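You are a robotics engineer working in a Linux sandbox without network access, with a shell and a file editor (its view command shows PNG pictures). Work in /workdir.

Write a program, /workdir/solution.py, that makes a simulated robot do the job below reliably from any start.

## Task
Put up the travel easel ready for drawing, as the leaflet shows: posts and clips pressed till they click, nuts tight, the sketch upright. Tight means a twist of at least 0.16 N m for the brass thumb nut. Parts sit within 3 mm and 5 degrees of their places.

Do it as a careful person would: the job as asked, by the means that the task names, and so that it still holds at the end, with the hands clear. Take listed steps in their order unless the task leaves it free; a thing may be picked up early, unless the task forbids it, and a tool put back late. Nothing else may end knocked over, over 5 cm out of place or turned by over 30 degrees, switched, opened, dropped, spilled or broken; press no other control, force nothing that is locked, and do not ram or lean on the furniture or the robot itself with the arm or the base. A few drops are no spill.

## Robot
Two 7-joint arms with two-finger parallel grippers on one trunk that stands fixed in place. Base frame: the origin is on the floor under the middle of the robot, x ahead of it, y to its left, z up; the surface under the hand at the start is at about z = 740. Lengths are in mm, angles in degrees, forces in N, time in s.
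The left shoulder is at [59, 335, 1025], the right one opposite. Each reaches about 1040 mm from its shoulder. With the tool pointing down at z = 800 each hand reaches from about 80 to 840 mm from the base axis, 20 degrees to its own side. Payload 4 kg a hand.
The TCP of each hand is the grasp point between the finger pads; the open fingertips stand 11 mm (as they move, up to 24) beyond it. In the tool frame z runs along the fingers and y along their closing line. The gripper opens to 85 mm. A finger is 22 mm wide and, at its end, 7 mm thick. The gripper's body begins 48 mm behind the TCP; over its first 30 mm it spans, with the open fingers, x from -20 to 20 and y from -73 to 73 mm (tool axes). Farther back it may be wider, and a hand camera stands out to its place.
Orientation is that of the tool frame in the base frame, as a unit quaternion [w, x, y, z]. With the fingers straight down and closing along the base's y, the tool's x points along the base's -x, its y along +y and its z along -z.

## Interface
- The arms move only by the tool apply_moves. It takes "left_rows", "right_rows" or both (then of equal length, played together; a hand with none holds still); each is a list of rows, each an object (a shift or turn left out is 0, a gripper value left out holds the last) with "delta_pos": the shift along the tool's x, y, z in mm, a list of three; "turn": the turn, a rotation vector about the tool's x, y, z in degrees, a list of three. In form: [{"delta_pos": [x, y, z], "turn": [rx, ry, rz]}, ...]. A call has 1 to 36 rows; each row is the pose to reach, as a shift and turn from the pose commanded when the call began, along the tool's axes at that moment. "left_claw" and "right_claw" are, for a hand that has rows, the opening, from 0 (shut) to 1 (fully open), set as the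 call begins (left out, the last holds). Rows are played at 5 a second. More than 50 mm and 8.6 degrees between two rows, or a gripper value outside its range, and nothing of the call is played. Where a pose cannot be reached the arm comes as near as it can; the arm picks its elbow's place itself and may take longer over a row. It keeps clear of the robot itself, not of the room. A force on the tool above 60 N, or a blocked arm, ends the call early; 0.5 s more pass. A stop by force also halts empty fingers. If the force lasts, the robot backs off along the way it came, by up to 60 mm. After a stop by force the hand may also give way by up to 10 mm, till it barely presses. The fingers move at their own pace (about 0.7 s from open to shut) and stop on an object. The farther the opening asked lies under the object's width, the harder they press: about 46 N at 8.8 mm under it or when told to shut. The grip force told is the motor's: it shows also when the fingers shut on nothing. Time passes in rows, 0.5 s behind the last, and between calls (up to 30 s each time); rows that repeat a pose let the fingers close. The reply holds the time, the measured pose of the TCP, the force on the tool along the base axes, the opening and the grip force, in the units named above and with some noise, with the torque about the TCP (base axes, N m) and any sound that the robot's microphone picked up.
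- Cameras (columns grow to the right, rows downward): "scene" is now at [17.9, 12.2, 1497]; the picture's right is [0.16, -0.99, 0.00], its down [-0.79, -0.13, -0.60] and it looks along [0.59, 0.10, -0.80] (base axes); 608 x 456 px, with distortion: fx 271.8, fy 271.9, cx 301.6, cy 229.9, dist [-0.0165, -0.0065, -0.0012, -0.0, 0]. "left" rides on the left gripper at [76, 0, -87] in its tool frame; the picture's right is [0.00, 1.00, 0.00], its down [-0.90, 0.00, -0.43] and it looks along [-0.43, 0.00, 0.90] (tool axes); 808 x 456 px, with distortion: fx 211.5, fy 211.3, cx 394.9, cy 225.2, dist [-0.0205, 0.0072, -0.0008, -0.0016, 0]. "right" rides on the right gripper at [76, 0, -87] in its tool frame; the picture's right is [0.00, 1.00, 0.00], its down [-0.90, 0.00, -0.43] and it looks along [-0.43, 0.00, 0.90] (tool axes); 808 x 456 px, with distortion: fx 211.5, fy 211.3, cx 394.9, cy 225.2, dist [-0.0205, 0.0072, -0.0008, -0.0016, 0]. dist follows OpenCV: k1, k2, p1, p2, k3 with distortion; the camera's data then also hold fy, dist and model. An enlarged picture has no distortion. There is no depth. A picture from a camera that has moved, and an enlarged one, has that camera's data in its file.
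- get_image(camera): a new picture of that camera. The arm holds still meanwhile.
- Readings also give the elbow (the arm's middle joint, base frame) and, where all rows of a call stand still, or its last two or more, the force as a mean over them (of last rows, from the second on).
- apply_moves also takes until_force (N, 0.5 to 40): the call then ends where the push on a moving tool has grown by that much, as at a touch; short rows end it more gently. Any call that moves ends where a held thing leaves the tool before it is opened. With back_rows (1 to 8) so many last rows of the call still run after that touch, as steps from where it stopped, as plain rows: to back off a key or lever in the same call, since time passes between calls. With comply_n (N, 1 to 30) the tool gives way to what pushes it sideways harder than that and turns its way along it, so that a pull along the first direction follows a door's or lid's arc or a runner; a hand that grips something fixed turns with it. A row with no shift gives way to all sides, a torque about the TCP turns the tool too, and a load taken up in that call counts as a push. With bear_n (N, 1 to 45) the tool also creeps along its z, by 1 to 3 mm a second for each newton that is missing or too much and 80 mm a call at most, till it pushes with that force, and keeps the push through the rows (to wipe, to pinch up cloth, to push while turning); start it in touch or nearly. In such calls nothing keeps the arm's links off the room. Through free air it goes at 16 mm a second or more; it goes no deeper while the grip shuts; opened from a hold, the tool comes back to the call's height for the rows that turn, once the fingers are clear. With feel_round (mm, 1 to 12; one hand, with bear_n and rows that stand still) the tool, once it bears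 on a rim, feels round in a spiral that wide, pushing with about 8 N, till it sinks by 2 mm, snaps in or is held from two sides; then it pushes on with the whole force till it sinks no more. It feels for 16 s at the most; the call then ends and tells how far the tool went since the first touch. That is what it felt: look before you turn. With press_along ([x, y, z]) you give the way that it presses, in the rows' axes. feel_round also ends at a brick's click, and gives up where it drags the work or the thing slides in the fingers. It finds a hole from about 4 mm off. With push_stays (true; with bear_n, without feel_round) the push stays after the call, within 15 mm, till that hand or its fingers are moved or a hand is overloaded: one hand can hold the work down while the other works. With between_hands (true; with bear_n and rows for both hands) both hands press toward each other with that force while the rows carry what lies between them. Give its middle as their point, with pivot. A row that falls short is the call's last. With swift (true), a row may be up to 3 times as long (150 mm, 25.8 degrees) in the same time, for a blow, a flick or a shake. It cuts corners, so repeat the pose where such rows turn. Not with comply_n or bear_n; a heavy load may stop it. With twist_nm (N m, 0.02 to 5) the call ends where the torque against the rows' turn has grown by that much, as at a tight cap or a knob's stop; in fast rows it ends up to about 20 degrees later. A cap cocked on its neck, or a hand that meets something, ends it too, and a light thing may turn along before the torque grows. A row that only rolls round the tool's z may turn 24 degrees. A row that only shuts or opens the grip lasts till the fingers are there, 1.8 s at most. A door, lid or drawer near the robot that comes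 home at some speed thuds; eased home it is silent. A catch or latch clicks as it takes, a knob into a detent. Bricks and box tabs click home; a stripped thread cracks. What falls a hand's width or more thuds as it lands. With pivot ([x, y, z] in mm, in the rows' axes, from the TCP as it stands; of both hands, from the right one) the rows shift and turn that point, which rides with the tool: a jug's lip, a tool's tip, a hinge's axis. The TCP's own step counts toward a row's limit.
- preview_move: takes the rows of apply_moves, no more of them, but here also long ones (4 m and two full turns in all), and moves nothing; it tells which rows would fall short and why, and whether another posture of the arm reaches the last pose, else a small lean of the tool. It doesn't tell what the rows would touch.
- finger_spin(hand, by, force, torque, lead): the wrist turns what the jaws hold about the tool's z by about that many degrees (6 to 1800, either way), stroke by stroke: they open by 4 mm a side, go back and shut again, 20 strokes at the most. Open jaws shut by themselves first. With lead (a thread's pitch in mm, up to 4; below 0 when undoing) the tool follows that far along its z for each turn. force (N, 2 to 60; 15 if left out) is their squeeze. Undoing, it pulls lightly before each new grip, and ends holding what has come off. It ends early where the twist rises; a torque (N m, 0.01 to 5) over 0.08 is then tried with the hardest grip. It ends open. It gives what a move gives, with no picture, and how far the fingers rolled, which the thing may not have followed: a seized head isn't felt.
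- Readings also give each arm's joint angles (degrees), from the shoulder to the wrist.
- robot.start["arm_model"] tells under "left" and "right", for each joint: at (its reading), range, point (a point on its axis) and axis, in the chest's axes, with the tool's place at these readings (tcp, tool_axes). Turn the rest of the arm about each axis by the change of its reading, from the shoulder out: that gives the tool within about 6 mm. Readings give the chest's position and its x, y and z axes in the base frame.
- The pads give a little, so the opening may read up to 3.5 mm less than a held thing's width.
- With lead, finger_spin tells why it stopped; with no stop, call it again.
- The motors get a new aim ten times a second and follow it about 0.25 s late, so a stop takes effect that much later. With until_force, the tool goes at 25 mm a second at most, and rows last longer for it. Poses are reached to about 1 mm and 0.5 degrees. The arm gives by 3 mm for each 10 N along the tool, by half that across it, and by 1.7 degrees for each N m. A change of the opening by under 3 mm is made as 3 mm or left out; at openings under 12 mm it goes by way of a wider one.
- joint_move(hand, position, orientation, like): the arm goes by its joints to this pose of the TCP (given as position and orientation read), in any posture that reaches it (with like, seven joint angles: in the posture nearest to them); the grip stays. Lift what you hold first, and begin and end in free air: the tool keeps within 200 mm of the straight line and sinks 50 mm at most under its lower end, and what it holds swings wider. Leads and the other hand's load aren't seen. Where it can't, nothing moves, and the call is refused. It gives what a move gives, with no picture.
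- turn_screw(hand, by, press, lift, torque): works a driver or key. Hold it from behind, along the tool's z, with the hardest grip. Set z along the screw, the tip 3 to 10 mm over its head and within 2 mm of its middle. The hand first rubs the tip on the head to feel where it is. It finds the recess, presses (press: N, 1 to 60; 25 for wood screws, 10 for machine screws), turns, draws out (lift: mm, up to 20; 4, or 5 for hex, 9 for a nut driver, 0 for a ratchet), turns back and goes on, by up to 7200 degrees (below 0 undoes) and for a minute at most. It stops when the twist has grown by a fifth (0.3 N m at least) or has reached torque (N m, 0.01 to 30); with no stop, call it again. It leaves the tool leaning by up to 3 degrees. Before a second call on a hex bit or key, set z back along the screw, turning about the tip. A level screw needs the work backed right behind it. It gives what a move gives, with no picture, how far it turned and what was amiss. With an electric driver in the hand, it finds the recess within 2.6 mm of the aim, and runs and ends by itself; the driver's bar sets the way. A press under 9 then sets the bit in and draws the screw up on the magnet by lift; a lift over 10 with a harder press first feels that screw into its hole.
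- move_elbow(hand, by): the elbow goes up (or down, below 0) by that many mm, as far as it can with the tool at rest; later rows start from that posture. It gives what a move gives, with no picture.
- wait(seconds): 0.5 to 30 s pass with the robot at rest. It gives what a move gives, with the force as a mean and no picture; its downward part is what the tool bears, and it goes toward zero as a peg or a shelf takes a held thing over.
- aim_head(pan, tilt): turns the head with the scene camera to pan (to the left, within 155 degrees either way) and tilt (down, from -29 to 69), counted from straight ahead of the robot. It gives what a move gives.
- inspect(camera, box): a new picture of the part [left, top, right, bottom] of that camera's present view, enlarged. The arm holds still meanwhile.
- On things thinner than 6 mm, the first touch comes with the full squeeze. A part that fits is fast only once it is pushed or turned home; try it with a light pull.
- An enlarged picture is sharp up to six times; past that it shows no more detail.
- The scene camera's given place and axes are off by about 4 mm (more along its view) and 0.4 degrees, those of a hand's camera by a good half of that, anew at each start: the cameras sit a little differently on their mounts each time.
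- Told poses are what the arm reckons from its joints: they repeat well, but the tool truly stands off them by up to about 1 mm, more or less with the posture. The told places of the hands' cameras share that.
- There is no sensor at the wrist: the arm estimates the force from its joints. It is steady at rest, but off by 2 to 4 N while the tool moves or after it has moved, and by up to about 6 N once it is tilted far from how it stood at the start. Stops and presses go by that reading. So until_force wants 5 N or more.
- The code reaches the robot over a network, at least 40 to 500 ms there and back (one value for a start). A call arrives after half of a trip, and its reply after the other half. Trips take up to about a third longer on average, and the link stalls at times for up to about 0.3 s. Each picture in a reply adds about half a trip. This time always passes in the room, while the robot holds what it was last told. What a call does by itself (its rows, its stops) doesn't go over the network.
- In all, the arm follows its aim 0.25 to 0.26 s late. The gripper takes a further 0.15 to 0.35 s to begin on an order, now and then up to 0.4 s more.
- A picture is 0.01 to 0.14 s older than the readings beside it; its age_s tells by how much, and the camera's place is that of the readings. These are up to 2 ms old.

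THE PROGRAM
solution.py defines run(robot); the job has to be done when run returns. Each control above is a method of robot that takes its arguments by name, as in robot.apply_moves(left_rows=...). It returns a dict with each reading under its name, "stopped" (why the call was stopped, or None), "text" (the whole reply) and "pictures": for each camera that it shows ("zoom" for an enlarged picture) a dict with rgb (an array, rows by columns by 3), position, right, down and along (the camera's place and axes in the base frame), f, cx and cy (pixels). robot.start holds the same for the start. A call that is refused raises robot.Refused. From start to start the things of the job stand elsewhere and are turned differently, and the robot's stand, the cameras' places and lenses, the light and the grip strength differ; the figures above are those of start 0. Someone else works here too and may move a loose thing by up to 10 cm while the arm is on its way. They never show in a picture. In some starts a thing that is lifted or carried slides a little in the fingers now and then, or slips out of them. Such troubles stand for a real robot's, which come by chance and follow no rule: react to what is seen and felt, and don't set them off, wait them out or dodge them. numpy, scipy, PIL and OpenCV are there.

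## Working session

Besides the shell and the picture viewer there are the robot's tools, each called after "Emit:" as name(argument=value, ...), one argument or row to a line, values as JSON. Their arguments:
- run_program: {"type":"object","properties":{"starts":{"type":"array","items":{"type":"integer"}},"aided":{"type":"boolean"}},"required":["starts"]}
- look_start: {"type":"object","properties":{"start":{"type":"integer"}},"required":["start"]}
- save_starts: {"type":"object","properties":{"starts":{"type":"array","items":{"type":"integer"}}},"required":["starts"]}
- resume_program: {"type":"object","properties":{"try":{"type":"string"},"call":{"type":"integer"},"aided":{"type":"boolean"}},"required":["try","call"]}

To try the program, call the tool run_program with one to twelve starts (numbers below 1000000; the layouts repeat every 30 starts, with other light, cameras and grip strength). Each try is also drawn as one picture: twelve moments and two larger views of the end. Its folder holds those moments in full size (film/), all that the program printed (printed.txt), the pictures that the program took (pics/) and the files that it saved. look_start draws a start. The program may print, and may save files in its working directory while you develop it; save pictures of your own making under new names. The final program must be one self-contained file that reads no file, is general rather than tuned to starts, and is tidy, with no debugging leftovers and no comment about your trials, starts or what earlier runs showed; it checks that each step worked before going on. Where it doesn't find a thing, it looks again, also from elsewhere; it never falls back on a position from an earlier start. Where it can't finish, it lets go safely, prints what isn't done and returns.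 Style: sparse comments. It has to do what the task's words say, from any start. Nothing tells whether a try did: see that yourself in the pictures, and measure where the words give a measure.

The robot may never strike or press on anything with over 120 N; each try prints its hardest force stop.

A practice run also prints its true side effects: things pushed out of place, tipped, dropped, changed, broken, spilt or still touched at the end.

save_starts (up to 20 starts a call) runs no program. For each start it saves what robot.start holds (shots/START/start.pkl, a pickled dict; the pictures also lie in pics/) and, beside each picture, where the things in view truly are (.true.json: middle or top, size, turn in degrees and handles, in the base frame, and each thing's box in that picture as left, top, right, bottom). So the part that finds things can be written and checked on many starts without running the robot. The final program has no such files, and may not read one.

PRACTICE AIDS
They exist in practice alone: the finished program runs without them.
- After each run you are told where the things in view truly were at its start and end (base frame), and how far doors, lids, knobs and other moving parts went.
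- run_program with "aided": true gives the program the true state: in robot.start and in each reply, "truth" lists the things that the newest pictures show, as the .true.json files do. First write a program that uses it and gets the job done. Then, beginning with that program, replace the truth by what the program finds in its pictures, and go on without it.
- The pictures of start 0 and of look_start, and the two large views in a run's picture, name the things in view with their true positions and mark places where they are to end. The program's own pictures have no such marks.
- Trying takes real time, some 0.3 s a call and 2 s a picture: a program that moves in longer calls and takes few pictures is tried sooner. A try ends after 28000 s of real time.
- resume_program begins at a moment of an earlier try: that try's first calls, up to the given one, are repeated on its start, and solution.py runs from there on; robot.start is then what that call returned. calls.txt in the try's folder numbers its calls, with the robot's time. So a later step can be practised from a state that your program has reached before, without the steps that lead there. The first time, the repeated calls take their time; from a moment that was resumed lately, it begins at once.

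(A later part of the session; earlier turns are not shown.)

```bash
cd /workdir/dev && cat h_job.py i_steps.py
```

```text
# ---------------------------------------------------------------- handling

class Worker:
    """Finds parts, takes them and sets them down."""

    def __init__(self, robot):
        self.rig = Rig(robot)
        self.hands = [Hand(self.rig, name) for name in ('left', 'right')]
        self.table = Table()
        self.easel = self.table.easel
        self.head_error = np.eye(4)
        self.failed, self.tried = [], None

    def travel(self, hand, goal, width=None):
        """Goes to a pose over everything on the table, once the other hand is out of the way."""
        shapes = [(gripper(round(max(width or 0, hand.width))), np.eye(4))]
        if hand.thing:
            shapes.append((hand.thing.shape, hand.held))
        around = Surroundings(self.table, hand.thing)
        for remedy in (hand.raise_elbow, hand.untangle, None):
            for path in itertools.islice(ways(hand, goal, around, shapes), 0, 5, 2):
                if hand.reaches(path):
                    return hand.follow(path, width)
            if remedy:
                remedy()
        raise Trouble(f'the {hand.name} hand has no way there')

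    def park(self, but=None):
        for hand in self.hands:
            if hand is not but and apart(hand.pose, hand.home)[0] > 15:
                self.travel(hand, hand.home, 85)
                hand.raise_elbow()

    def overview(self):
        self.park()
        self.rig.call('aim_head', pan=4, tilt=53)
        picture = stitch([self.rig.enlarge('scene', (u, v), 3) for v in (150, 295) for u in (108, 304, 500)])
        return View(picture, camera_pose(picture) @ self.head_error, self.rig.greys['scene'])

    def look_from_above(self, spot, height=330):
        """A picture of the table round a spot, by the hand that can best look down on it."""
        options = []
        for hand, yaw, lean in itertools.product(self.hands, range(0, 360, 30), (0, 15, 30, 45)):
            T = turn(Z, yaw) @ turn(Y, lean) @ DOWN
            eye = T @ MOUNT
            T = moved(T, np.r_[spot[:2], TABLE] - eye[:3, 3] - height * (eye[:3, 2] + 0.15 * eye[:3, 1]))
            options.append((float(hand.strain(T)) + angle(eye[:3, 2], -Z) / 30, hand, T))
        _, hand, T = min(options, key=lambda option: option[0])
        self.park(but=hand)
        self.travel(hand, T, 85)
        return hand.look(box((-150, 150), (-150, 150), (0,)) + np.r_[spot[:2], TABLE])

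    def take_stock(self):
        for hand in self.hands:
            if not (hand.calibrate() or hand.calibrate()):
                hand.mount = MOUNT
        view = self.overview()
        self.table.find(self.easel, view)
        if self.easel.pose is not None:
            self.table.find_lost(view)
            shape, rough = self.easel.shape, self.easel.pose
            close = self.look_from_above(carry(rough, shape.middle))
            fit = wide_fit(shape, laid(shape, rough), close, self.table.others(self.easel), LEVEL, (18, 18, 0, 0, 0, 2))
            if fit.support > 0.6:
                seen = Fit(shape, fit.pose, [view], give=(0.4, 0.4, 0.5, 0.04, 0.04, 0.04), axes=view.place, reach=14)
                self.head_error = inv(view.place) @ fit.pose @ inv(seen.pose) @ view.place
                view.place = view.place @ self.head_error
                for thing in self.table.known():
                    thing.pose = fit.pose @ inv(rough) @ thing.pose
                self.table.refit(view)

    def find_lost(self, kind):
        """Looks for what is missing, from the head and then from above."""
        view = self.overview()
        self.table.review(view)
        self.table.find_lost(view)
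        spots = [thing.last[:2, 3] for thing in self.table.lacks(kind) if thing.last is not None]
        for spot in spots + list(itertools.product((640, 360), (-420, -140, 140, 420))):
            if self.table.lacks(kind):
                view = self.look_from_above(spot)
                self.table.find_lost(view, np.add.outer(spot, (-170, 170)))

    def stops(self, thing, seat):
        """Where a thing may be set down: its seat, a free socket, or the table."""
        E = self.easel.pose
        stops = [(E @ seat.release @ same, E[:3, :3] @ seat.out * (seat.depth + GAP), 0, seat.turned(same))
                 for same in SAME.get(seat.kind, [np.eye(4)])]
        if 'post' in seat.kind:
            for socket in self.free_sockets(thing):
                for yaw in yaws(4):
                    loose = Seat(None, seat.kind, socket.place @ yaw @ shift(z=3), socket.depth - 3)
                    stops.append((E @ loose.place, Z * (loose.depth + GAP), 2.5, loose))
        rests = [rest for rest in thing.shape.rests if steady(thing.kind, rest)]
        for spot, yaw, rest in itertools.product(self.table.free_spots(thing.shape.radius), yaws(12), rests):
            stops.append((shift(*spot) @ yaw @ rest, Z * GAP, 3.5, None))
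        return stops

    def free_sockets(self, thing):
        taken = [place for _, place in self.table.members[1:]]
        taken += [inv(self.easel.pose) @ other.pose for other in self.table.known(thing, self.easel)]
        return [seat for seat in POSTS if all(apart(seat.place, place)[0] > 20 for place in taken)]

    def bring(self, seat):
        """Takes a part to just above its seat; gives the hand that holds it and its goal on the easel."""
        chosen = None
        for _ in range(10):
            things = [thing for thing in self.table.known() if thing.kind == seat.kind and chosen in (None, thing)]
            if not things or self.easel.pose is None:
                raise Trouble(f'no {seat.kind} is to be seen')
            plan = min((Plan(self.hands, self.table, thing, self.stops(thing, seat), self.failed, seat.kind == 'nut')
                        for thing in things), key=lambda plan: plan.cost)
            if not plan.legs:
                raise Trouble(f'the {seat.kind} cannot be gripped')
            _, stop, hand, grip = plan.legs[0]
            hand, chosen = self.hands[hand], plan.thing
            self.tried = hand, plan.grips.poses[grip]
            if not self.take(hand, chosen, plan.grips.poses[grip], plan.grips.widths[grip]):
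                continue
            T, _, toll, target = plan.stops[stop]
            if toll == 0:
                return hand, target
            if target:
                self.insert(hand, target)
            else:
                self.lay_down(hand, T)
            self.let_go(hand, lying=target is None)
        raise Trouble(f'the {seat.kind} does not keep still')

    def take(self, hand, thing, grip, width):
        """Looks at a thing once more and lifts it; false if it lies otherwise than was planned for."""
        planned = thing.pose
        self.park(but=hand)
        self.travel(hand, planned @ grip @ shift(z=-HOVER), 85)
        view, others = hand.look(thing.corners(16)), self.table.others(thing, thing.carrier)
        give = NEARLY_LEVEL if thing.lying else (5, 5, 0.5, 1.5, 1.5, 5)
        fit = best_fit(thing.kind, thing.shape, planned, view, others, give, (16, 16, 0, 0, 0, 10), 3, thing.lying)
        if not fit.good:
            self.table.forget(thing)
            raise Trouble(f'the {thing.kind} is not where it was')
        thing.pose = laid(thing.shape, fit.pose) if thing.lying else fit.pose
        if thing.kind in ROUND and angle(fit.pose[:3, 2], Z) < 5:
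            thing.pose = frame(thing.pose[:3, 3], planned[:3, 1], thing.pose[:3, 2])
        T = thing.pose @ grip
        around = Surroundings(self.table, thing)
        if max(apart(thing.pose, planned)) > 12 or np.isinf(around.grip_cost(T, width) + hand.strain(T)):
            return False
        hand.line(T @ shift(z=-32), width + SPARE, step=12)
        if hand.feel(T, 9) < 2.5:
            hand.jaws(width - 4 if thing.kind in GENTLE else 0)
        if abs(hand.width - width + 1) > 3.5:
            hand.jaws(max(hand.width, width) + SPARE)
            hand.withdraw()
            self.table.forget(thing)
            raise Trouble(f'the {thing.kind} did not come between the fingers')
        hand.thing, hand.held = thing, inv(hand.pose) @ thing.pose
        hand.held[1, 3] -= carry(hand.held, grip[:3, 3])[1]
        thing.last, thing.pose, thing.carrier = thing.pose, None, None
        hand.line(hand.within_reach(moved(hand.pose, Z * 35)), step=9)
        return True

    def measure_load(self, hand, view):
        """Finds how the part sits in the hand; false if the view does not show it."""
        thing, tool = hand.thing, hand.pose
        fit = wide_fit(thing.shape, tool @ hand.held, view, self.table.others(),
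                       (1.2, 0.4, 1.2, 0.4, 0.8, 0.4), (9, 0, 9, 0, 15, 0), tool)
        if fit.support > 0.5:
            hand.held = inv(tool) @ fit.pose
        return fit.support > 0.5

    def measure_easel(self, view, near, loads=()):
        easel = self.easel
        fit = wide_fit(easel.shape, laid(SHAPES['base'], easel.pose), view, self.table.others(easel) + list(loads),
                       (3, 3, 0.6, 0.2, 0.2, 0.5), (12, 12, 0, 0, 0, 2), shift(*near))
        if fit.support < 0.5:
            self.table.forget(easel)
            raise Trouble('the easel is not where it was')
        easel.pose = fit.pose

    def offer(self, hand, seat):
        """Holds the part just off its seat and measures both; gives the tool's pose that seats it."""
        thing = hand.thing
        for attempt in range(3):
            home = self.easel.pose @ seat.release
            out = self.easel.pose[:3, :3] @ seat.out
            above = moved(home, out * (seat.depth + GAP)) @ inv(hand.held)
            if apart(hand.pose, above)[0] > 30:
                self.travel(hand, above)
            else:
                hand.line(above)
            corners = np.vstack([carry(T, thing.shape.corners) for T in (home, hand.pose @ hand.held)])
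            view = hand.look((corners[:, None] + box((-25, 25), (-25, 25), (0,))).reshape(-1, 3))
            if not self.measure_load(hand, view) and not self.failed:
                raise Trouble(f'the {thing.kind} is not in the hand as it was taken')
            self.measure_easel(view, home[:3, 3], [(thing.shape, hand.pose @ hand.held)])
            tool = self.easel.pose @ seat.release @ inv(hand.held)
            if max(apart(moved(tool, out * (seat.depth + GAP)), hand.pose)) < 4:
                break
        return tool, out

    def insert(self, hand, seat):
        """Guides the part into its seat till it stops; gives how far it still stands off."""
        past = 2 if seat.name else 0
        past = 8 if seat.kind in GENTLE else past
        for _ in range(3):
            tool, out = self.offer(hand, seat)
            hand.line(moved(tool, out * (seat.depth + 4)))
            left = hand.feel(moved(tool, -out * past), 8, slow=10) - past
            if left > SEATED and seat.kind not in SHEETS:
                left -= hand.press(-out, 9, feel_round=4)
                hand.press(-out, 1.5)
            if left < SEATED or seat.kind in SHEETS and left < 8:
                return left
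            hand.line(moved(hand.pose, out * (seat.depth + 5 - left)), step=6)
        raise Trouble(f'the {seat.kind} does not go in')

    def lay_down(self, hand, T, height=GAP):
        thing = hand.thing
        self.travel(hand, moved(T, Z * height) @ inv(hand.held))
        self.measure_load(hand, hand.look(carry(hand.pose @ hand.held, thing.shape.corners * 1.6)))
        hand.line(moved(T, Z * (height - 6)) @ inv(hand.held))
        hand.feel(moved(T, -Z * 1.5) @ inv(hand.held), 6)

    def let_go(self, hand, lying=False):
        thing, T = hand.thing, hand.pose @ hand.held
        hand.jaws(hand.width + SPARE)
        thing.pose, thing.lying = laid(thing.shape, T) if lying else T, lying
        hand.thing = None
        hand.withdraw()

    def empty_hands(self):
        """Puts back what a hand still holds."""
        for hand in self.hands:
            if hand.thing and hand.width < 3:
                hand.thing = None
            if hand.thing:
                self.lay_down(hand, hand.thing.last, 35)
                self.let_go(hand, hand.thing.lying)


# ---------------------------------------------------------------- the leaflet's steps

SIDES = (('left', -1), ('right', 1))
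LEDGE = RAMP @ shift(0, STUD_Y, ARM_THICK)
PENCIL = LEDGE @ shift(0, -13.2, LEDGE_THICK + 3.5)
STANDING, LADDER_WIDTH = 53.0, 60.0


def leaning(kind, place, slant):
    """A sheet that stands against the ledge, raised by slant from its place."""
    return place @ shift(y=SHAPES[kind].corners[:, 2].max() * np.sin(np.radians(slant))) @ turn(X, slant)


def sheet_seat(kind, place):
    length = SHAPES[kind].corners[:, 1].max()
    upright = shift(*carry(place, (0, length, 0))) @ shift(0, -LADDER_WIDTH / 2, 12 - length) @ UPRIGHT
    return Seat(f'the {kind}', kind, place, 16, Z, leaning(kind, place @ shift(y=0.5), STANDING), upright)


STEPS = [
    *POSTS,
    Seat('the rail', 'rail', shift(0, POST_Y, DECK + COLLAR), TALL_RISE + 11 - COLLAR),
    *(Seat(f'the {side} arm', 'arm', RAMP @ shift(x * POST_X), 10) for side, x in SIDES),
    Seat('the ledge', 'ledge', LEDGE, 29),
    *(Seat(f'the {side} nut', 'nut', LEDGE @ shift(x * POST_X, 0, LEDGE_THICK), 5, None,
           LEDGE @ shift(x * POST_X, 0, LEDGE_THICK + 6)) for side, x in SIDES),
    sheet_seat('board', FACE),
    sheet_seat('pad', FACE @ shift(z=6)),
    *(Seat(f'the {side} clip', 'clip', FACE @ shift(x * NOTCH_X, NOTCH_Y, 7.5), 24, FACE[:3, 1],
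           FACE @ shift(x * NOTCH_X, NOTCH_Y + 9.5, 7.5)) for side, x in SIDES),
    Seat('the eraser', 'eraser', shift(177, -15, DECK - 14), 14),
    Seat('the bottle', 'bottle', shift(177, -66, DECK - 14), 14),
    Seat('the pencil', 'pencil', PENCIL, 0, Z, shift(*PENCIL[:3, 3] + 6 * Z)),
]


class Builder(Worker):
    """Fits the parts to the easel."""

    def fit_post(self, hand, seat):
        clicks = self.rig.clicks
        left = self.insert(hand, seat)
        for force in (17, 25, 33, 42):
            if self.rig.clicks == clicks and left > -4:
                left -= hand.press(-Z, force)
        hand.press(-Z, 1.5)
        if self.rig.clicks == clicks:
            print('no click')
        self.let_go(hand)

    def fit_plain(self, hand, seat):
        self.insert(hand, seat)
        self.let_go(hand)

    def fit_nut(self, hand, seat):
        self.insert(hand, seat)
        for _ in range(4):
            reply = self.rig.call('finger_spin', hand=hand.name, by=1800, lead=1, torque=0.22)
            if reply['stopped']:
                break
        self.let_go(hand)

    def fit_sheet(self, hand, seat):
        """Stands the sheet against the ledge and lowers it as it leans on the rear finger."""
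        self.insert(hand, seat)
        E, length = self.easel.pose, hand.thing.shape.corners[:, 1].max()
        start = inv(E) @ hand.pose
        rear = int(start[1, 1] < 0)
        finger = gripper(round(LADDER_WIDTH)).solids[1 - rear]
        tops = [carry(leaning(seat.kind, seat.place, slant), (0, length, 0)) for slant in np.linspace(STANDING, 0, 19)]
        tops += [tops[-1] + Y * back for back in (2, 4)]
        overlap = tops[0][2] - carry(start, finger)[:, 2].min()
        upright, poses = swing(start[:3, 1] * (1 - 2 * rear), Y), []
        for k, top in enumerate(tops[3:], 1):
            T = shift(*start[:3, 3]) @ pose(rotvec=upright * min(k / 6, 1)) @ shift(*-start[:3, 3]) @ start
            T = moved(T, Z * (top[2] - np.interp(k, (0, 8), (overlap, 13)) - carry(T, finger)[:, 2].min()))
            T = moved(T, Y * (LADDER_WIDTH * (rear - 0.5) + carry(inv(T), top)[1]) / T[1, 1])
            if seat.kind == 'pad':
                T = moved(T, Z * max(1.5 - carry(inv(seat.place) @ T, finger)[:, 2].min(), 0) / FACE[2, 2])
            poses.append(E @ T)
        hand.jaws(22)
        hand.thing.pose, hand.thing = E @ seat.place, None
        hand.follow(poses, LADDER_WIDTH)
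        hand.withdraw()

    fit_board = fit_pad = fit_sheet

    def fit_clip(self, hand, seat):
        """Starts the clip on the edge, then pushes on its spine with the shut fingers."""
        clicks = self.rig.clicks
        tool, out = self.offer(hand, seat)
        hand.line(moved(tool, out * (seat.depth - 4)))
        left = hand.feel(tool, 8, slow=10)
        hand.jaws(hand.width + SPARE)
        hand.thing.pose, hand.thing = self.easel.pose @ seat.place, None
        corners = [carry(hand.pose, (side * 6, 0, fingertip(14) - 5)) for side in (-1, 1)]
        nose = min(corners, key=lambda corner: corner @ out)
        home = self.easel.pose @ seat.place
        pushed = moved(hand.pose, home[:3, 3] + 6.6 * out - 2 * (self.easel.pose @ FACE)[:3, 2] - nose)
        hand.line(moved(hand.pose, out * 16))
        hand.line(moved(pushed, out * (14 + left)), 14)
        left = hand.feel(moved(pushed, -2 * out), 7) - 2
        for force in (10, 14, 18, 24):
            if self.rig.clicks == clicks and left > -4:
                left -= hand.press(-out, force)
        hand.press(-out, 1.5)
        hand.line(moved(hand.pose, out * 8))
        hand.withdraw()

    def fit_pencil(self, hand, seat):
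        tool, out = self.offer(hand, seat)
        hand.feel(tool, 7)
        self.let_go(hand)

    def put(self, seat):
        self.failed = []
        for attempt in range(6):
            self.tried = None
            try:
                if attempt or self.table.lacks(seat.kind):
                    self.empty_hands()
                    self.find_lost(seat.kind)
                hand, chosen = self.bring(seat)
                thing = hand.thing
                getattr(self, 'fit_' + seat.kind.split()[-1], self.fit_plain)(hand, chosen)
                self.check(hand, thing, chosen)
                self.table.attach(thing, chosen.place)
                return True
            except Trouble as trouble:
                print(f'{seat.name}: {trouble}')
                self.failed += [self.tried] if self.tried else []
        return False

    def check(self, hand, thing, seat):
        home = self.easel.pose @ seat.place
        thing.pose = home
        view = hand.look(thing.corners(30))
        self.measure_easel(view, home[:3, 3])
        home = self.easel.pose @ seat.place
        fit = Fit(thing.shape, home, [view], self.table.others(thing), (2, 2, 2, 1.5, 1.5, 1.5), home @ shift(*thing.shape.middle))
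        return fit


def run(robot):
    builder = Builder(robot)
    builder.take_stock()
    for seat in STEPS:
        if not builder.put(seat):
            break
    builder.empty_hands()
    builder.park()
```

```bash
cd /workdir/dev && cat z_trace.py build.py tools.py t4.py t5.py lg.sh lg2.sh ed.py mont.py; ls ../runs
```

```text
# ---------------------------------------------------------------- DEV TRACE (not in the final program)
import pickle, base64, time, traceback, os, sys, zlib
np.set_printoptions(precision=1, suppress=True, linewidth=200)
_L = dict(n=0, pic=0, f=None, views=[], fits=[], t0=time.time(), step='')
def log(*a):
    if _L['f'] is None: _L['f'] = open('log.txt', 'w')
    print(*a, file=_L['f'], flush=True)
def _p(T): return f"{np.round(T[:3,3],1)} r{np.round(rotvec(T),1)}"
_call = Rig.call
def _traced_call(self, method, **a):
    _L['n'] += 1
    try:
        r = _call(self, method, **a)
    except Trouble as e:
        _L['n'] -= 1
        log('   refused', method, e); raise
    if method != 'inspect':
        opts = {k: (len(v) if 'rows' in k else np.round(v, 2).tolist() if not isinstance(v, str) else v) for k, v in a.items()}
        s = f"   #{_L['n']} {method} {opts}"
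        side = a.get('hand') or ('left' if 'left_rows' in a else 'right' if 'right_rows' in a else None)
        if side and 'left_position' in r:
            s += f" t{r['time_s']:.0f} p{r[side+'_position']} F{r[side+'_wrist_force']} w{r[side+'_width']} g{r[side+'_gripper_force']} j{[round(x) for x in r[side+'_joint angles']]}".replace(', ', ',')
        if r.get('stopped'): s += f" STOP {r['stopped']}"
        extra = [l for l in r['text'].splitlines() if not l.startswith(('time_s', 'left_', 'right_', 'chest', 'head pan', 'left joints', 'right joints'))]
        if extra and not (method == 'preview_move' and 'short' not in r['text']): s += ' | ' + ' / '.join(extra)[:420]
        log(s)
    return r
Rig.call = _traced_call
def _overlay(view, items, name):
    im = np.clip(view.image * 140, 0, 255).astype('u1')[..., ::-1].copy()
    for k, (sh, T) in enumerate(items):
        rows, outl, _ = visible_edges(view, sh, T, [(s, t, 0) for j, (s, t) in enumerate(items) if j != k])
        for p, o in zip(view.project(carry(T, rows[:, :3]))[0], outl):
            cv2.circle(im, tuple((p * 16).astype(int)), 14, (0, 255, 0) if o else (255, 0, 255), -1, cv2.LINE_AA, 4)
    cv2.imwrite(f"v{_L['n']:04d}_{name.replace(' ', '_')}.jpg", im, [cv2.IMWRITE_JPEG_QUALITY, 88])
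_look = Hand.look
def _traced_look(self, *a, **k):
    v = _look(self, *a, **k); _L['views'].append((v, _L['n']))
    if hasattr(_L['w'], 'table'): pickle.dump(dict(_state(_L['w']), hand=self.name, place=v.place), open(f"look{_L['n']}.pkl", 'wb'))
    return v
Hand.look = _traced_look
_fit = Fit.__init__
def _traced_fit(self, shape, *a, **k):
    _fit(self, shape, *a, **k); self.shape = shape; _L['fits'].append(self)
Fit.__init__ = _traced_fit
def _state(w):
    t = w.table
    kinds = {id(s): k for k, s in SHAPES.items()}
    return dict(things=[(x.kind, x.pose, x.lying, t.things.index(x.carrier) if x.carrier in t.things else None, x.slot) for x in t.things],
                members=[(kinds[id(s)], T) for s, T in t.members], spots=t.seen_spots, head=w.head_error, greys=w.rig.greys,
                lenses={n: dict(f=p['f'], cx=p['cx'], cy=p['cy'], shape=p['rgb'].shape) for n, p in w.rig.lenses.items()},
                last={k: v for k, v in w.rig.last.items() if k not in ('pictures', 'text', 'truth')}, n=_L['n'],
                hands=[(h.mount, t.things.index(h.thing) if h.thing in t.things else None, h.held) for h in w.hands])
def _restore(w, s):
    t = w.table
    t.things = [Thing(k) for k, *_ in s['things']]
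    for x, (k, T, lying, c, slot) in zip(t.things, s['things']):
        x.pose, x.lying, x.carrier, x.slot = T, lying, None if c is None else t.things[c], slot
    t.easel = w.easel = t.things[0]
    t.members = [(SHAPES[k], T) for k, T in s['members']]
    if len(t.members) > 1: t.easel.shape = Shape.union(t.members)
    t.seen_spots, w.head_error = s['spots'], s['head']
    for h, (m, k, held) in zip(w.hands, s['hands']):
        h.mount, h.thing, h.held = m, None if k is None else t.things[k], held
def _dump(w, name):
    items = w.table.others() + [(h.thing.shape, h.pose @ h.held) for h in w.hands if h.thing and h.held is not None]
    for v, n in _L['views']:
        keep, _L['n'] = _L['n'], n
        _overlay(v, items, name); _L['n'] = keep
    _L['views'] = []
def _wrap(cls, name, after=None):
    f = getattr(cls, name)
    def g(self, *a, **k):
        what = ' '.join(str(getattr(x, 'name', None) or getattr(x, 'kind', '')) for x in a)
        log(f"> {name} {what}")
        if name != 'put': _L['fits'] = []
        try:
            r = f(self, *a, **k)
        except Trouble as e:
            log(f"! {name}: {e}"); _dump(self, 'fail_' + name); raise
        finally:
            if name in ('measure_load', 'measure_easel', 'check', 'locate', 'verify', 'take'):
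                log('     fits', ' '.join(f'{x.support:.2f}/{x.tint:.2f}' for x in _L['fits'][:14]))
        if after: after(self, r, *a)
        return r
    setattr(cls, name, g)
_line = Hand.feel
def _traced_feel(self, *a, **k):
    if _L['views']: _dump(_L['w'], 'pre')
    r = _line(self, *a, **k); log(f'     feel left {r:.1f}'); return r
Hand.feel = _traced_feel
def _after_load(w, r, hand, *a): log('     held', _p(hand.held))
def _after_easel(w, r, *a): log('     easel', _p(w.easel.pose)); _dump(w, 'easel')
def _after_take(w, r, hand, *a): log('     took', r, _p(hand.held) if hand.thing else ''); _dump(w, 'take')
def _after_check(w, r, *a):
    if hasattr(r, 'change'): log('     check', np.round(r.change, 1), round(r.support, 2), round(r.tint, 2))
    _dump(w, 'check')
for _n, _a in dict(take=_after_take, measure_load=_after_load, measure_easel=_after_easel, insert=None, lay_down=None, let_go=None,
                   find_lost=None, check=_after_check, put=None).items():
    if hasattr(Builder, _n): _wrap(Builder, _n, _a)
_plan = Plan.__init__
def _traced_plan(self, *a, **k):
    t = time.time(); _plan(self, *a, **k)
    log(f"   plan {self.thing.kind} at {np.round(self.thing.pose[:3,3])} cost {self.cost:.1f} {time.time()-t:.1f}s", [(int(s), int(e), 'LR'[h], int(self.grips.leans[g]), round(float(self.costs[s, h, g]), 1), round(float(self.costs[e, h, g]), 1)) for s, e, h, g in self.legs])
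Plan.__init__ = _traced_plan
_init, _stock, _put = Builder.__init__, Builder.take_stock, Builder.put
class _Done(BaseException): pass
def _traced_init(self, robot):
    _L['w'] = self
    if not RESUME: return _init(self, robot)
    s = pickle.loads(zlib.decompress(base64.b64decode(RESUME)))
    def rig_init(rig, robot):
        rig.robot, rig.last, rig.greys, rig.clicks = robot, s['last'], s['greys'], 0
        rig.lenses = {n: dict(p, rgb=np.zeros(p['shape'], 'u1')) for n, p in s['lenses'].items()}
    Rig.__init__ = rig_init
    _init(self, robot); _restore(self, s); _L['n'] = s['n']
def _traced_stock(self):
    if not RESUME:
        _stock(self); _dump(self, 'stock')
        log('missing', [x.kind for x in self.table.things if x.pose is None])
        for x in self.table.known(): log('  ', x.kind, np.round(carry(x.pose, x.shape.middle)), round(heading(x.pose[:3, 0])))
def _traced_put(self, seat, *a, **k):
    k0 = [s.name for s in STEPS].index(seat.name)
    if k0 < FIRST: return True
    if not os.path.exists(f'state{k0}.pkl'): pickle.dump(_state(self), open(f'state{k0}.pkl', 'wb'))
    if k0 >= UNTIL: raise _Done()
    log(f"=== step {k0} {seat.name} call {_L['n']} real {time.time()-_L['t0']:.0f}")
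    return _put(self, seat, *a, **k)
Builder.__init__, Builder.take_stock, Builder.put = _traced_init, _traced_stock, _traced_put
_run = run
def run(robot):
    try:
        _run(robot)
    except _Done:
        pass
    except Exception:
        print(traceback.format_exc()[-900:]); log(traceback.format_exc())
    w = _L['w']
    pickle.dump(_state(w), open('state_end.pkl', 'wb'))
    if not os.path.exists(f'state{len(w.table.members)-1}.pkl') and not any(h.thing for h in w.hands):
        pickle.dump(_state(w), open(f'state{len(w.table.members)-1}.pkl', 'wb'))
    print(f"on easel: {len(w.table.members)-1}, calls {_L['n']}, real {time.time()-_L['t0']:.0f} s")
"""build.py final | dev [until] [run_dir first]"""
import sys, os, pickle, base64, zlib, glob
D=os.path.dirname(os.path.abspath(__file__))
src=''.join(open(f).read() for f in sorted(glob.glob(D+'/[a-j]_*.py')))
if sys.argv[1]!='final':
    until=int(sys.argv[2]) if len(sys.argv)>2 else 99
    resume,first='',0
    if len(sys.argv)>3:
        first=int(sys.argv[4]); raw=open(f'{D}/../runs/{sys.argv[3]}/state{first}.pkl','rb').read()
        resume=base64.b64encode(zlib.compress(raw)).decode(); print('resume', sys.argv[3], 'call', pickle.loads(raw)['n'])
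    src+=f"\nUNTIL, FIRST, RESUME = {until}, {first}, {resume!r}\n"+open(D+'/z_trace.py').read()
    if os.path.exists(D+'/y_extra.py'): src+=open(D+'/y_extra.py').read()
compile(src,'solution.py','exec')
open(D+'/../solution.py','w').write(src); print(len(src.splitlines()),'lines')
import sys, os, json, pickle, glob
D=os.path.dirname(os.path.abspath(__file__))
for f in sorted(os.path.basename(x) for x in glob.glob(D+'/[a-j]_*.py')):
    exec(compile(open(os.path.join(D,f)).read(),f,'exec'))
np.set_printoptions(precision=2,suppress=True,linewidth=160)
def loadpic(f):
    c=json.load(open(f[:-4]+'.json')); c={k:(np.array(v) if isinstance(v,list) else v) for k,v in c.items()}
    c['rgb']=cv2.imread(f)[...,::-1].copy(); return c
def mkview(f,corr=np.eye(4),grey=(118,121,124)):
    c=loadpic(f); v=View(c,frame(c['position'],c['down'],c['along'])@corr,grey); v.rgb=c['rgb']; return v
def overlay(view,items,scale=1,crop=True,rot=False,gain=1.3,pad=25):
    im=np.clip(view.image*120*gain,0,255).astype('u1')[...,::-1].copy() if not hasattr(view,'rgb') else np.clip(view.rgb[...,::-1]*float(gain),0,255).astype('u1')
    im=cv2.resize(im,None,fx=scale,fy=scale,interpolation=cv2.INTER_CUBIC); U=[]
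    for k,(sh,T) in enumerate(items):
        rows,outl,_=visible_edges(view,sh,T,[(s,t,0) for j,(s,t) in enumerate(items) if j!=k])
        uv=(view.project(carry(T,rows[:,:3]))[0]+0.5)*scale-0.5; U.append(uv)
        for p,o in zip(uv,outl): cv2.circle(im,tuple((p*16).astype(int)),12,(0,255,0) if o else (255,0,255),-1,cv2.LINE_AA,4)
    U=np.vstack(U) if U else []
    if crop and len(U):
        a=np.maximum(U.min(0)-pad,0).astype(int); b=(U.max(0)+pad).astype(int); im=im[a[1]:b[1],a[0]:b[0]]
    return np.ascontiguousarray(im[::-1,::-1]) if rot else im
def tile(ims,W=1600,out='/tmp/a.png'):
    rows=[[]]; w=0
    for i in ims:
        i=i[:,:W]
        if w+i.shape[1]>W: rows.append([]); w=0
        rows[-1].append(i); w+=i.shape[1]+3
    R=[]
    for r in rows:
        if not r: continue
        H=max(i.shape[0] for i in r); m=np.hstack([np.pad(i,((0,H-i.shape[0]+3),(0,3),(0,0))) for i in r])[:,:W]
        R.append(np.pad(m,((0,0),(0,W-m.shape[1]),(0,0))))
    cv2.imwrite(out,np.vstack(R))
def show(T): return f"{np.round(T[:3,3],2)} yaw {heading(T[:3,0]):.2f} tilt {angle(T[:3,2],Z):.2f}"
def survey(s,run='009'):
    d=pickle.load(open(f'../runs/{run}_start{s}/survey.pkl','rb')); v=View(d['p'],camera_pose(d['p']),d['greys']['scene']); return v
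COL=dict(wood=(0,110,255),pale=(160,255,255),brass=(0,255,0),blue=(255,0,0),green=(0,120,0),black=(255,0,255),white=(255,255,255),dark=(255,0,255))
def tintmap(v): return np.clip(sum(v.tints[k][...,None]*np.array(COL[k]) for k in v.tints if k in COL),0,255).astype('u1')
_tr=open(os.path.join(D,'z_trace.py')).read()
exec(_tr[_tr.index('def _restore'):_tr.index('def _dump')])
def worker(s):
    w=Builder.__new__(Builder); rig=w.rig=Rig.__new__(Rig); rig.last,rig.greys=s['last'],s['greys']
    w.hands=[Hand(rig,n) for n in ('left','right')]; w.table=Table(); w.failed=[]; _restore(w,s); return w
def at(run,n):
    s=pickle.load(open(f'{D}/../runs/{run}/look{n}.pkl','rb')); w=worker(s); hand=w.hands[s['hand']=='right']
    v=View(loadpic(picfile(run,n)),s['place'],s['greys'][s['hand']])
    v.blockers=[(gripper(round(hand.width),False),hand.pose,1.5)]
    return w,hand,v
def picfile(run,n):
    calls=[int(l.split()[0]) for l in open(f'{D}/../runs/{run}/calls.txt') if l.split()[-1]=='inspect']
    files=sorted(glob.glob(f'{D}/../runs/{run}/pics/*_zoom.png'),key=lambda f:int(os.path.basename(f).split('_')[0]))
    return files[calls.index(n)-len(calls)]
def resid(view,shape,T,others=(),scale=2,reach=0.9,pad=20,gain=1.3):
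    im=cv2.resize(np.clip(view.image*120*gain,0,255).astype('u1')[...,::-1],None,fx=scale,fy=scale,interpolation=cv2.INTER_CUBIC)
    pts,planes,weight,pixel,_=find_edges(view,shape,T,[(s,a,0.6) for s,a in others],reach)
    P=carry(T,pts); miss=(P*planes[:,:3]).sum(1)+planes[:,3]; uv=(view.project(P)[0]+.5)*scale-.5
    for p,m,w,px in zip(uv,miss,weight,pixel):
        c=(255,0,0) if w==0 else (0,255,0) if abs(m)<np.hypot(.4,1.2*px) else (0,0,255)
        cv2.circle(im,tuple((p*16).astype(int)),20 if w!=0.35 else 12,c,-1,cv2.LINE_AA,4)
    a=np.maximum(uv.min(0)-pad,0).astype(int); b=(uv.max(0)+pad).astype(int); return im[a[1]:b[1],a[0]:b[0]]
from tools import *
import time
# offline planning check on survey detections
class FakeRig:
    last={'chest position':[0,0,1025]}
s=int(sys.argv[1]); v=survey(s); t=Table(); t0=time.time(); t.find_lost(v); print('find',round(time.time()-t0),[x.kind for x in t.things if x.pose is None])
w=Builder.__new__(Builder); w.rig=FakeRig(); w.hands=[Hand(w.rig,n) for n in ('left','right')]; w.table=t; w.easel=t.easel; w.failed=[]
t.refit(v)
for seat in STEPS:
    t0=time.time()
    plans=[Plan(w.hands,t,th,w.stops(th,seat),[],seat.kind=='nut') for th in t.known() if th.kind==seat.kind]
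    p=min(plans,key=lambda p:p.cost)
    print(seat.name,round(p.cost,1),f'{time.time()-t0:.1f}s',[(int(a),int(b),'LR'[h],int(p.grips.leans[g]),round(float(p.costs[a,h,g]),1),round(float(p.costs[b,h,g]),1)) for a,b,h,g in p.legs])
    t.attach(p.thing,seat.place)
from tools import *
import time
class FakeRig:
    last={'chest position':[0,0,1025]}
def prep(s,upto):
    f=f'/tmp/t5_{s}.pkl'
    v=survey(s); t=Table()
    if os.path.exists(f):
        P,t.seen_spots=pickle.load(open(f,'rb'))
        for th,p in zip(t.things,P): th.pose=p
    else:
        t.find_lost(v); t.refit(v); pickle.dump(([x.pose for x in t.things],t.seen_spots),open(f,'wb'))
    w=Builder.__new__(Builder); w.rig=FakeRig(); w.hands=[Hand(w.rig,n) for n in ('left','right')]; w.table=t; w.easel=t.easel; w.failed=[]
    for seat in STEPS[:upto]:
        t.attach([x for x in t.things if x.kind==seat.kind][0],seat.place)
    return w,v
if __name__=='__main__':
    s,k=int(sys.argv[1]),int(sys.argv[2]); w,v=prep(s,k); seat=STEPS[k]
    print('missing',[x.kind for x in w.table.things if x.pose is None], 'easel',show(w.easel.pose))
    for th in w.table.known():
        print('  ',th.kind,np.round(carry(th.pose,th.shape.middle)),round(heading(th.pose[:3,0])))
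    for th in w.table.known():
        if th.kind==seat.kind:
            p=Plan(w.hands,w.table,th,w.stops(th,seat),[])
            print(th.kind,show(th.pose),p.cost,p.legs)
            for st in range(3): print(' stop',st,[ (('LR'[h]),int(p.grips.leans[g]),round(float(p.costs[st,h,g]),1)) for h,g in np.argwhere(np.isfinite(p.costs[st]))][:14])
#!/bin/bash
# lg.sh run [from-pattern] : compact log
cd /workdir/runs/$1; awk -v p="${2:-=== step}" 'index($0,p){f=1} f' log.txt | grep -v "^  File\|^    [a-z~_]\|preview_move {'[a-z_]*': [0-9]*}$" | sed "s/apply_moves //; s/'//g; s/left_rows: /L/; s/right_rows: /R/; s/left_claw/claw/; s/right_claw/claw/" | cut -c1-${3:-230}
#!/bin/bash
# lg2.sh run from to : terse log between call numbers
cd /workdir/runs/$1; awk -v a="$2" -v b="$3" '$1 ~ /^#/ && substr($1,2)+0 >= a {f=1} f{ if ($1 ~ /^#/ && substr($1,2)+0 > b) exit; print}' log.txt | grep -v "^  File\|^    [a-z~_]\|preview_move {'[a-z_]*': [0-9]*}$\|^> \(measure\|let_go\|put\|insert\|check\)" | sed "s/apply_moves //; s/'//g; s/left_rows: /L/; s/right_rows: /R/; s/left_claw/claw/; s/right_claw/claw/; s/ t[0-9]* p/ p/; s/the commanded pose is now the measured one//g; s/the force on the tool changed by as much as was asked/touch/g; s/| stopped in row.*touch;//; s/stopped in row//; s/^  *//" | if [ -z "$5" ]; then sed 's/ j\[[-0-9,]*\]//'; else cat; fi | cut -c1-${4:-200}
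def sub(f,a,b,n=1):
    s=open(f).read(); assert s.count(a)>=1,(f,a); open(f,'w').write(s.replace(a,b,n))
def between(f,a,b,new):
    s=open(f).read(); i=s.index(a); j=s.index(b,i) if b else len(s); open(f,'w').write(s[:i]+new+s[j:])
import sys, cv2, numpy as np
# mont.py out cols scale rot files...
out, cols, sc, rot = sys.argv[1], int(sys.argv[2]), float(sys.argv[3]), int(sys.argv[4])
ims=[]
for f in sys.argv[5:]:
    im=cv2.imread(f)
    if rot: im=np.ascontiguousarray(im[::-1,::-1])
    im=cv2.resize(im,None,fx=sc,fy=sc,interpolation=cv2.INTER_AREA if sc<1 else cv2.INTER_CUBIC)
    cv2.putText(im,f.split('/')[-1][:-4],(3,13),0,0.45,(0,255,255),1)
    ims.append(im)
H=max(i.shape[0] for i in ims); W=max(i.shape[1] for i in ims)
rows=(len(ims)+cols-1)//cols
M=np.zeros((rows*H,cols*W,3),np.uint8)
for k,i in enumerate(ims): M[k//cols*H:k//cols*H+i.shape[0],k%cols*W:k%cols*W+i.shape[1]]=i
cv2.imwrite(out,M)
002_start1
004_start0
005_start0
006_start0
007_start0
008_start0
009_start1
009_start11
009_start18
009_start24
009_start27
009_start9
010_start1
011_start1
012_start1
013_start1
014_start1
015_start1
016_start1
017_start1
018_start1
019_start1
020_start0
020_start11
020_start24
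020_start9
```

```bash
cd /workdir/dev && ./lg.sh 020_start0 "=== step 12" 260 | head -90; ls ../runs/020_start0 | head -30; ls ../runs/020_start0/film
```

```text
=== step 12 the left clip call 261 real 1093
> put the left clip
   plan clip at [ 728. -117.  765.] cost 7.2 0.1s [(0, 198, L, 45, 2.2, 1.1), (198, 2, L, 75, 0.3, 0.2)]
   plan clip at [ 797. -198.  765.] cost 6.9 0.1s [(0, 26, R, 30, 0.5, 2.7), (26, 1, L, 75, 0.1, 0.0)]
> take right clip  
   #263 {L18, claw: 1.0} t851 p[289.1,679.4,1011.3] F[-0.2,-2.7,-2.0] w85.2 g0.0 j[-67,18,-13,93,4,70,23]
   #265 {R21, claw: 1.0} t856 p[715.9,-209.1,855.3] F[1.0,0.6,1.3] w85.2 g0.2 j[16,51,-11,70,42,55,76]
   #266 {R2} t857 p[717.6,-211.5,856.4] F[0.8,0.2,1.5] w85.2 g0.0 j[16,51,-11,70,42,55,76]
   #267 {R4, claw: 1.0} t859 p[760.2,-164.1,841.4] F[0.3,1.5,0.0] w85.2 g0.0 j[20,60,-13,54,45,62,91]
   #269 {R5, claw: 0.59} t861 p[768.4,-182.2,808.2] F[0.3,-1.2,0.5] w50.4 g0.0 j[18,62,-12,57,47,57,90]
   #270 {R13, until_force: 9} t864 p[781.0,-192.8,780.5] F[0.2,0.3,0.4] w50.4 g0.2 j[17,65,-12,55,47,55,91]
     feel left -0.1
   #271 {R1, claw: 0.0} t866 p[781.1,-192.8,780.8] F[0.3,0.3,0.4] w40.0 g45.6 j[17,65,-12,55,47,55,91]
   #272 {R5} t868 p[780.6,-193.0,815.6] F[0.6,1.2,0.1] w40.0 g45.7 j[17,62,-12,55,46,58,93]
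     fits 0.39/0.81 1.00/0.97 0.39/0.89 0.40/0.84
     took True [-5.1 -0.1 21.5] r[-90.9  90.8 -52.1]
> lay_down right 
   #274 {R18} t873 p[424.2,-30.2,778.0] F[1.0,-1.7,-0.5] w40.0 g45.4 j[-24,83,-54,90,-4,51,117]
> measure_load right 
     fits 0.99/0.52
     held [-5.  -0.  20.6] r[-90.7  90.4 -52.4]
   #276 {R2} t874 p[424.3,-28.8,770.5] F[-1.5,-0.9,-1.1] w40.0 g45.3 j[-23,84,-54,89,-4,51,117]
   #277 {R8, until_force: 6} t876 p[424.3,-29.9,763.4] F[0.2,-2.2,3.4] w40.0 g45.0 j[-23,85,-54,88,-3,52,118]
     feel left 2.3
> let_go right
   #278 {R1, claw: 0.59} t878 p[424.3,-29.9,763.4] F[0.6,-1.6,-0.6] w50.0 g0.2 j[-23,85,-54,88,-3,52,118]
   #279 {R6} t880 p[457.0,-85.1,789.6] F[2.1,-1.1,-0.6] w50.0 g0.1 j[-27,82,-54,83,-3,62,118]
   plan clip at [416. -15. 750.] cost 0.2 0.0s [(0, 1, L, 75, 0.1, 0.0)]
> take left clip  
   #281 {R21, claw: 1.0} t885 p[303.2,-622.6,993.9] F[0.0,0.3,0.8] w85.2 g0.0 j[-56,18,-6,96,1,73,34]
   #282 {R2} t886 p[306.4,-623.2,990.5] F[0.7,-0.9,-0.7] w85.2 g0.1 j[-55,18,-6,96,1,72,34]
   #283 {R4, claw: 1.0} t887 p[290.1,-679.7,1010.2] F[0.3,-0.5,0.6] w85.2 g0.0 j[-58,17,-1,93,0,70,27]
   #285 {L21, claw: 1.0} t892 p[433.4,-43.4,833.4] F[-1.8,-1.8,-0.6] w85.2 g0.1 j[32,63,-40,58,34,92,-7]
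   #286 {L2} t894 p[432.6,-43.9,837.6] F[-0.9,-2.4,-0.6] w85.2 g0.0 j[32,62,-40,58,34,91,-7]
   #288 {L5, claw: 0.59} t896 p[426.2,-31.4,800.9] F[0.6,-2.0,0.3] w50.4 g0.1 j[31,63,-39,63,35,86,-8]
   #289 {L12, until_force: 9} t899 p[421.4,-21.5,771.7] F[-0.5,-4.7,1.8] w50.4 g0.2 j[30,64,-38,68,36,81,-10]
     feel left 0.3
   #290 {L1, claw: 0.0} t900 p[421.5,-21.6,771.9] F[-0.4,-4.5,1.8] w40.0 g45.6 j[30,64,-38,68,36,81,-10]
   #291 {L5} t902 p[421.6,-21.5,806.8] F[-1.1,-1.5,-1.4] w40.0 g45.6 j[29,62,-40,67,35,84,-10]
     fits 1.00/0.95
     took True [-0.9 -0.  24.1] r[-119.4 -119.7   15.3]
   #293 {L19} t907 p[735.3,204.3,932.1] F[-1.5,-0.8,0.1] w40.0 g45.9 j[-1,54,-33,50,30,72,-18]
> measure_load left 
     fits 0.99/0.98
     held [ 0.1  0.1 23.2] r[-119.3 -119.6   15.5]
> measure_easel   
     fits 0.80/0.85 0.80/0.78 0.43/0.84 0.54/0.85
     easel [606.  153.8 739.9] r[  0.1  -0.1 -96.6]
   #295 {L2} t909 p[718.4,206.1,923.1] F[-1.4,-1.8,-0.2] w40.0 g46.1 j[-3,52,-34,56,30,69,-20]
   #296 {L15, until_force: 8} t913 p[700.3,208.6,914.8] F[-2.2,-1.2,0.8] w40.0 g46.0 j[-4,50,-34,62,30,65,-22]
     feel left 0.1
   #297 {L1, claw: 0.59} t914 p[700.5,208.4,914.4] F[-0.7,-1.8,-0.8] w50.0 g0.1 j[-4,50,-34,63,31,65,-22]
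   #298 {L2} t915 p[715.0,206.4,920.7] F[-2.8,-2.0,-1.8] w50.0 g0.2 j[-3,51,-34,58,30,68,-21]
   #299 {L2, claw: 0.16} t916 p[717.6,206.5,915.3] F[-1.7,-2.3,-0.6] w14.0 g0.1 j[-3,52,-34,58,30,67,-21]
   #300 {L9, until_force: 7} t918 p[707.2,207.8,910.4] F[0.9,-0.9,-0.8] w14.0 g0.1 j[-4,50,-33,62,30,64,-22] STOP stopped in row 8 (left hand): the force on the tool changed by as much as was asked; the commanded pose now lies on the rows line, as far along as
     feel left 4.4
   #301 {L6, bear_n: 8.45, press_along: [-0.97, -0.0, 0.24]} t920 p[704.3,209.6,910.4] F[6.8,-2.1,1.8] w14.0 g0.1 j[-4,50,-34,64,30,63,-22]
   #302 {L6, bear_n: 12.45, press_along: [-0.97, -0.0, 0.24]} t922 p[699.5,210.8,909.9] F[8.8,0.2,3.8] w13.6 g0.0 j[-4,49,-34,66,30,62,-23]
   #303 {L6, bear_n: 1.0, press_along: [-0.97, -0.0, 0.23]} t924 p[701.5,208.2,907.6] F[0.4,0.3,0.4] w14.0 g0.0 j[-4,50,-33,64,30,64,-22]
   #304 {L2} t925 p[707.6,207.2,910.1] F[-2.3,-1.4,-0.4] w14.0 g0.1 j[-3,51,-33,62,30,65,-21]
   #305 {L6} t927 p[694.6,208.9,980.0] F[-1.4,-2.7,-2.1] w14.0 g0.1 j[-3,46,-34,58,27,73,-19]
> check left clip the left clip
> measure_easel  
     fits 0.18/0.54 0.57/0.73 0.45/0.78 0.42/0.74
     easel [600.6 155.2 740.2] r[ -0.1   0.  -94.8]
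     fits 0.18/0.54 0.57/0.73 0.45/0.78 0.42/0.74 0.98/0.96
     check [ 0.1  0.3  1.2 -1.  -0.   0.3] 0.98 0.96
=== step 13 the right clip call 306 real 1194
> put the right clip
   plan clip at [ 728. -117.  765.] cost 7.2 0.1s [(0, 255, R, 30, 0.7, 2.1), (255, 2, R, 90, 0.2, 0.8)]
> take right clip  
   #308 {L18, claw: 1.0} t933 p[289.2,679.4,1009.4] F[-1.4,-1.6,-0.2] w85.2 g0.1 j[-77,19,-27,92,9,70,18]
   #309 move_elbow {hand: left, by: 250} t934 p[289.4,679.2,1009.4] F[-1.6,-1.5,-0.2] w85.2 g0.1 j[-77,19,-27,92,9,70,18] | left hand out of reach, approached as far as the arm can: row 1
   #311 {R21, claw: 1.0} t939 p[588.5,-238.4,879.7] F[0.3,0.4,-0.2] w85.2 g0.0 j[0,32,-23,106,48,32,67]
   #312 {R8, claw: 1.0} t941 p[677.6,-106.3,841.2] F[1.1,-0.8,0.1] w85.2 g0.1 j[14,48,-26,86,65,42,93]
   #314 {R5, claw: 0.59} t943 p[693.6,-110.5,808.6] F[0.5,-1.4,0.0] w50.0 g0.0 j[14,52,-24,85,67,39,91]
   #315 {R13, until_force: 9} t947 p[709.1,-114.1,779.8] F[1.8,0.1,1.5] w50.0 g0.0 j[14,56,-22,82,69,38,91]
     feel left -0.7
   #316 {R1, claw: 0.0} t949 p[709.1,-114.0,780.1] F[2.0,0.1,1.5] w40.0 g45.4 j[14,56,-22,82,69,38,91]
   #317 {R5} t951 p[708.8,-113.6,815.1] F[0.9,-0.2,2.1] w40.0 g45.4 j[13,53,-24,81,65,41,95]
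     fits 1.00/0.96
     took True [-5.7  0.1 21. ] r[-46.8 -46.6  81.3]
> lay_down right 
   #319 {R21} t956 p[589.8,-348.4,806.3] F[0.4,-2.4,-0.9] w40.0 g45.5 j[-54,87,-64,65,6,74,108]
   #320 {R3} t957 p[590.4,-347.7,777.9] F[0.6,-1.0,-1.3] w40.0 g44.7 j[-53,90,-63,64,7,73,110]
> measure_load right 
     fits 1.00/0.61
     held [-5.5  0.  20.2] r[-47.2 -47.   81.1]
   #322 {R2} t959 p[589.4,-348.4,770.9] F[1.4,-2.1,0.6] w40.0 g45.2 j[-53,91,-62,63,7,74,110]
   #323 {R8, until_force: 6} t961 p[590.1,-348.0,763.6] F[-0.1,-1.5,2.6] w40.0 g45.5 j[-53,92,-62,62,7,74,111]
calls.txt
film
film.png
log.txt
look1.pkl
look107.pkl
look114.pkl
look121.pkl
look128.pkl
look133.pkl
look136.pkl
look143.pkl
look148.pkl
look154.pkl
look161.pkl
look166.pkl
look172.pkl
look179.pkl
look184.pkl
look187.pkl
look19.pkl
look194.pkl
look2.pkl
look202.pkl
look208.pkl
look215.pkl
look22.pkl
look223.pkl
look230.pkl
look237.pkl
00_0s.png
01_44s.png
02_79s.png
03_108s.png
04_137s.png
05_177s.png
06_261s.png
07_325s.png
08_505s.png
09_717s.png
10_1001s.png
11_1119s.png
```

```bash
cd /workdir/runs; ls 020_start0/*.png; ls 005_start0/pics | head -20; cat ../shots/0/*.true.json 2>/dev/null | head -5; ls ../shots/0 ../shots/0/pics
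```

```text
020_start0/film.png
000_left.json
000_left.png
000_right.json
000_right.png
000_scene.json
000_scene.png
005_left.json
005_left.png
006_zoom.json
006_zoom.png
007_zoom.json
007_zoom.png
008_zoom.json
008_zoom.png
009_zoom.json
009_zoom.png
010_zoom.json
010_zoom.png
011_zoom.json
011_zoom.png
../shots/0:
pics
start.pkl

../shots/0/pics:
000_left.json
000_left.png
000_left.true.json
000_right.json
000_right.png
000_right.true.json
000_scene.json
000_scene.png
000_scene.true.json
```

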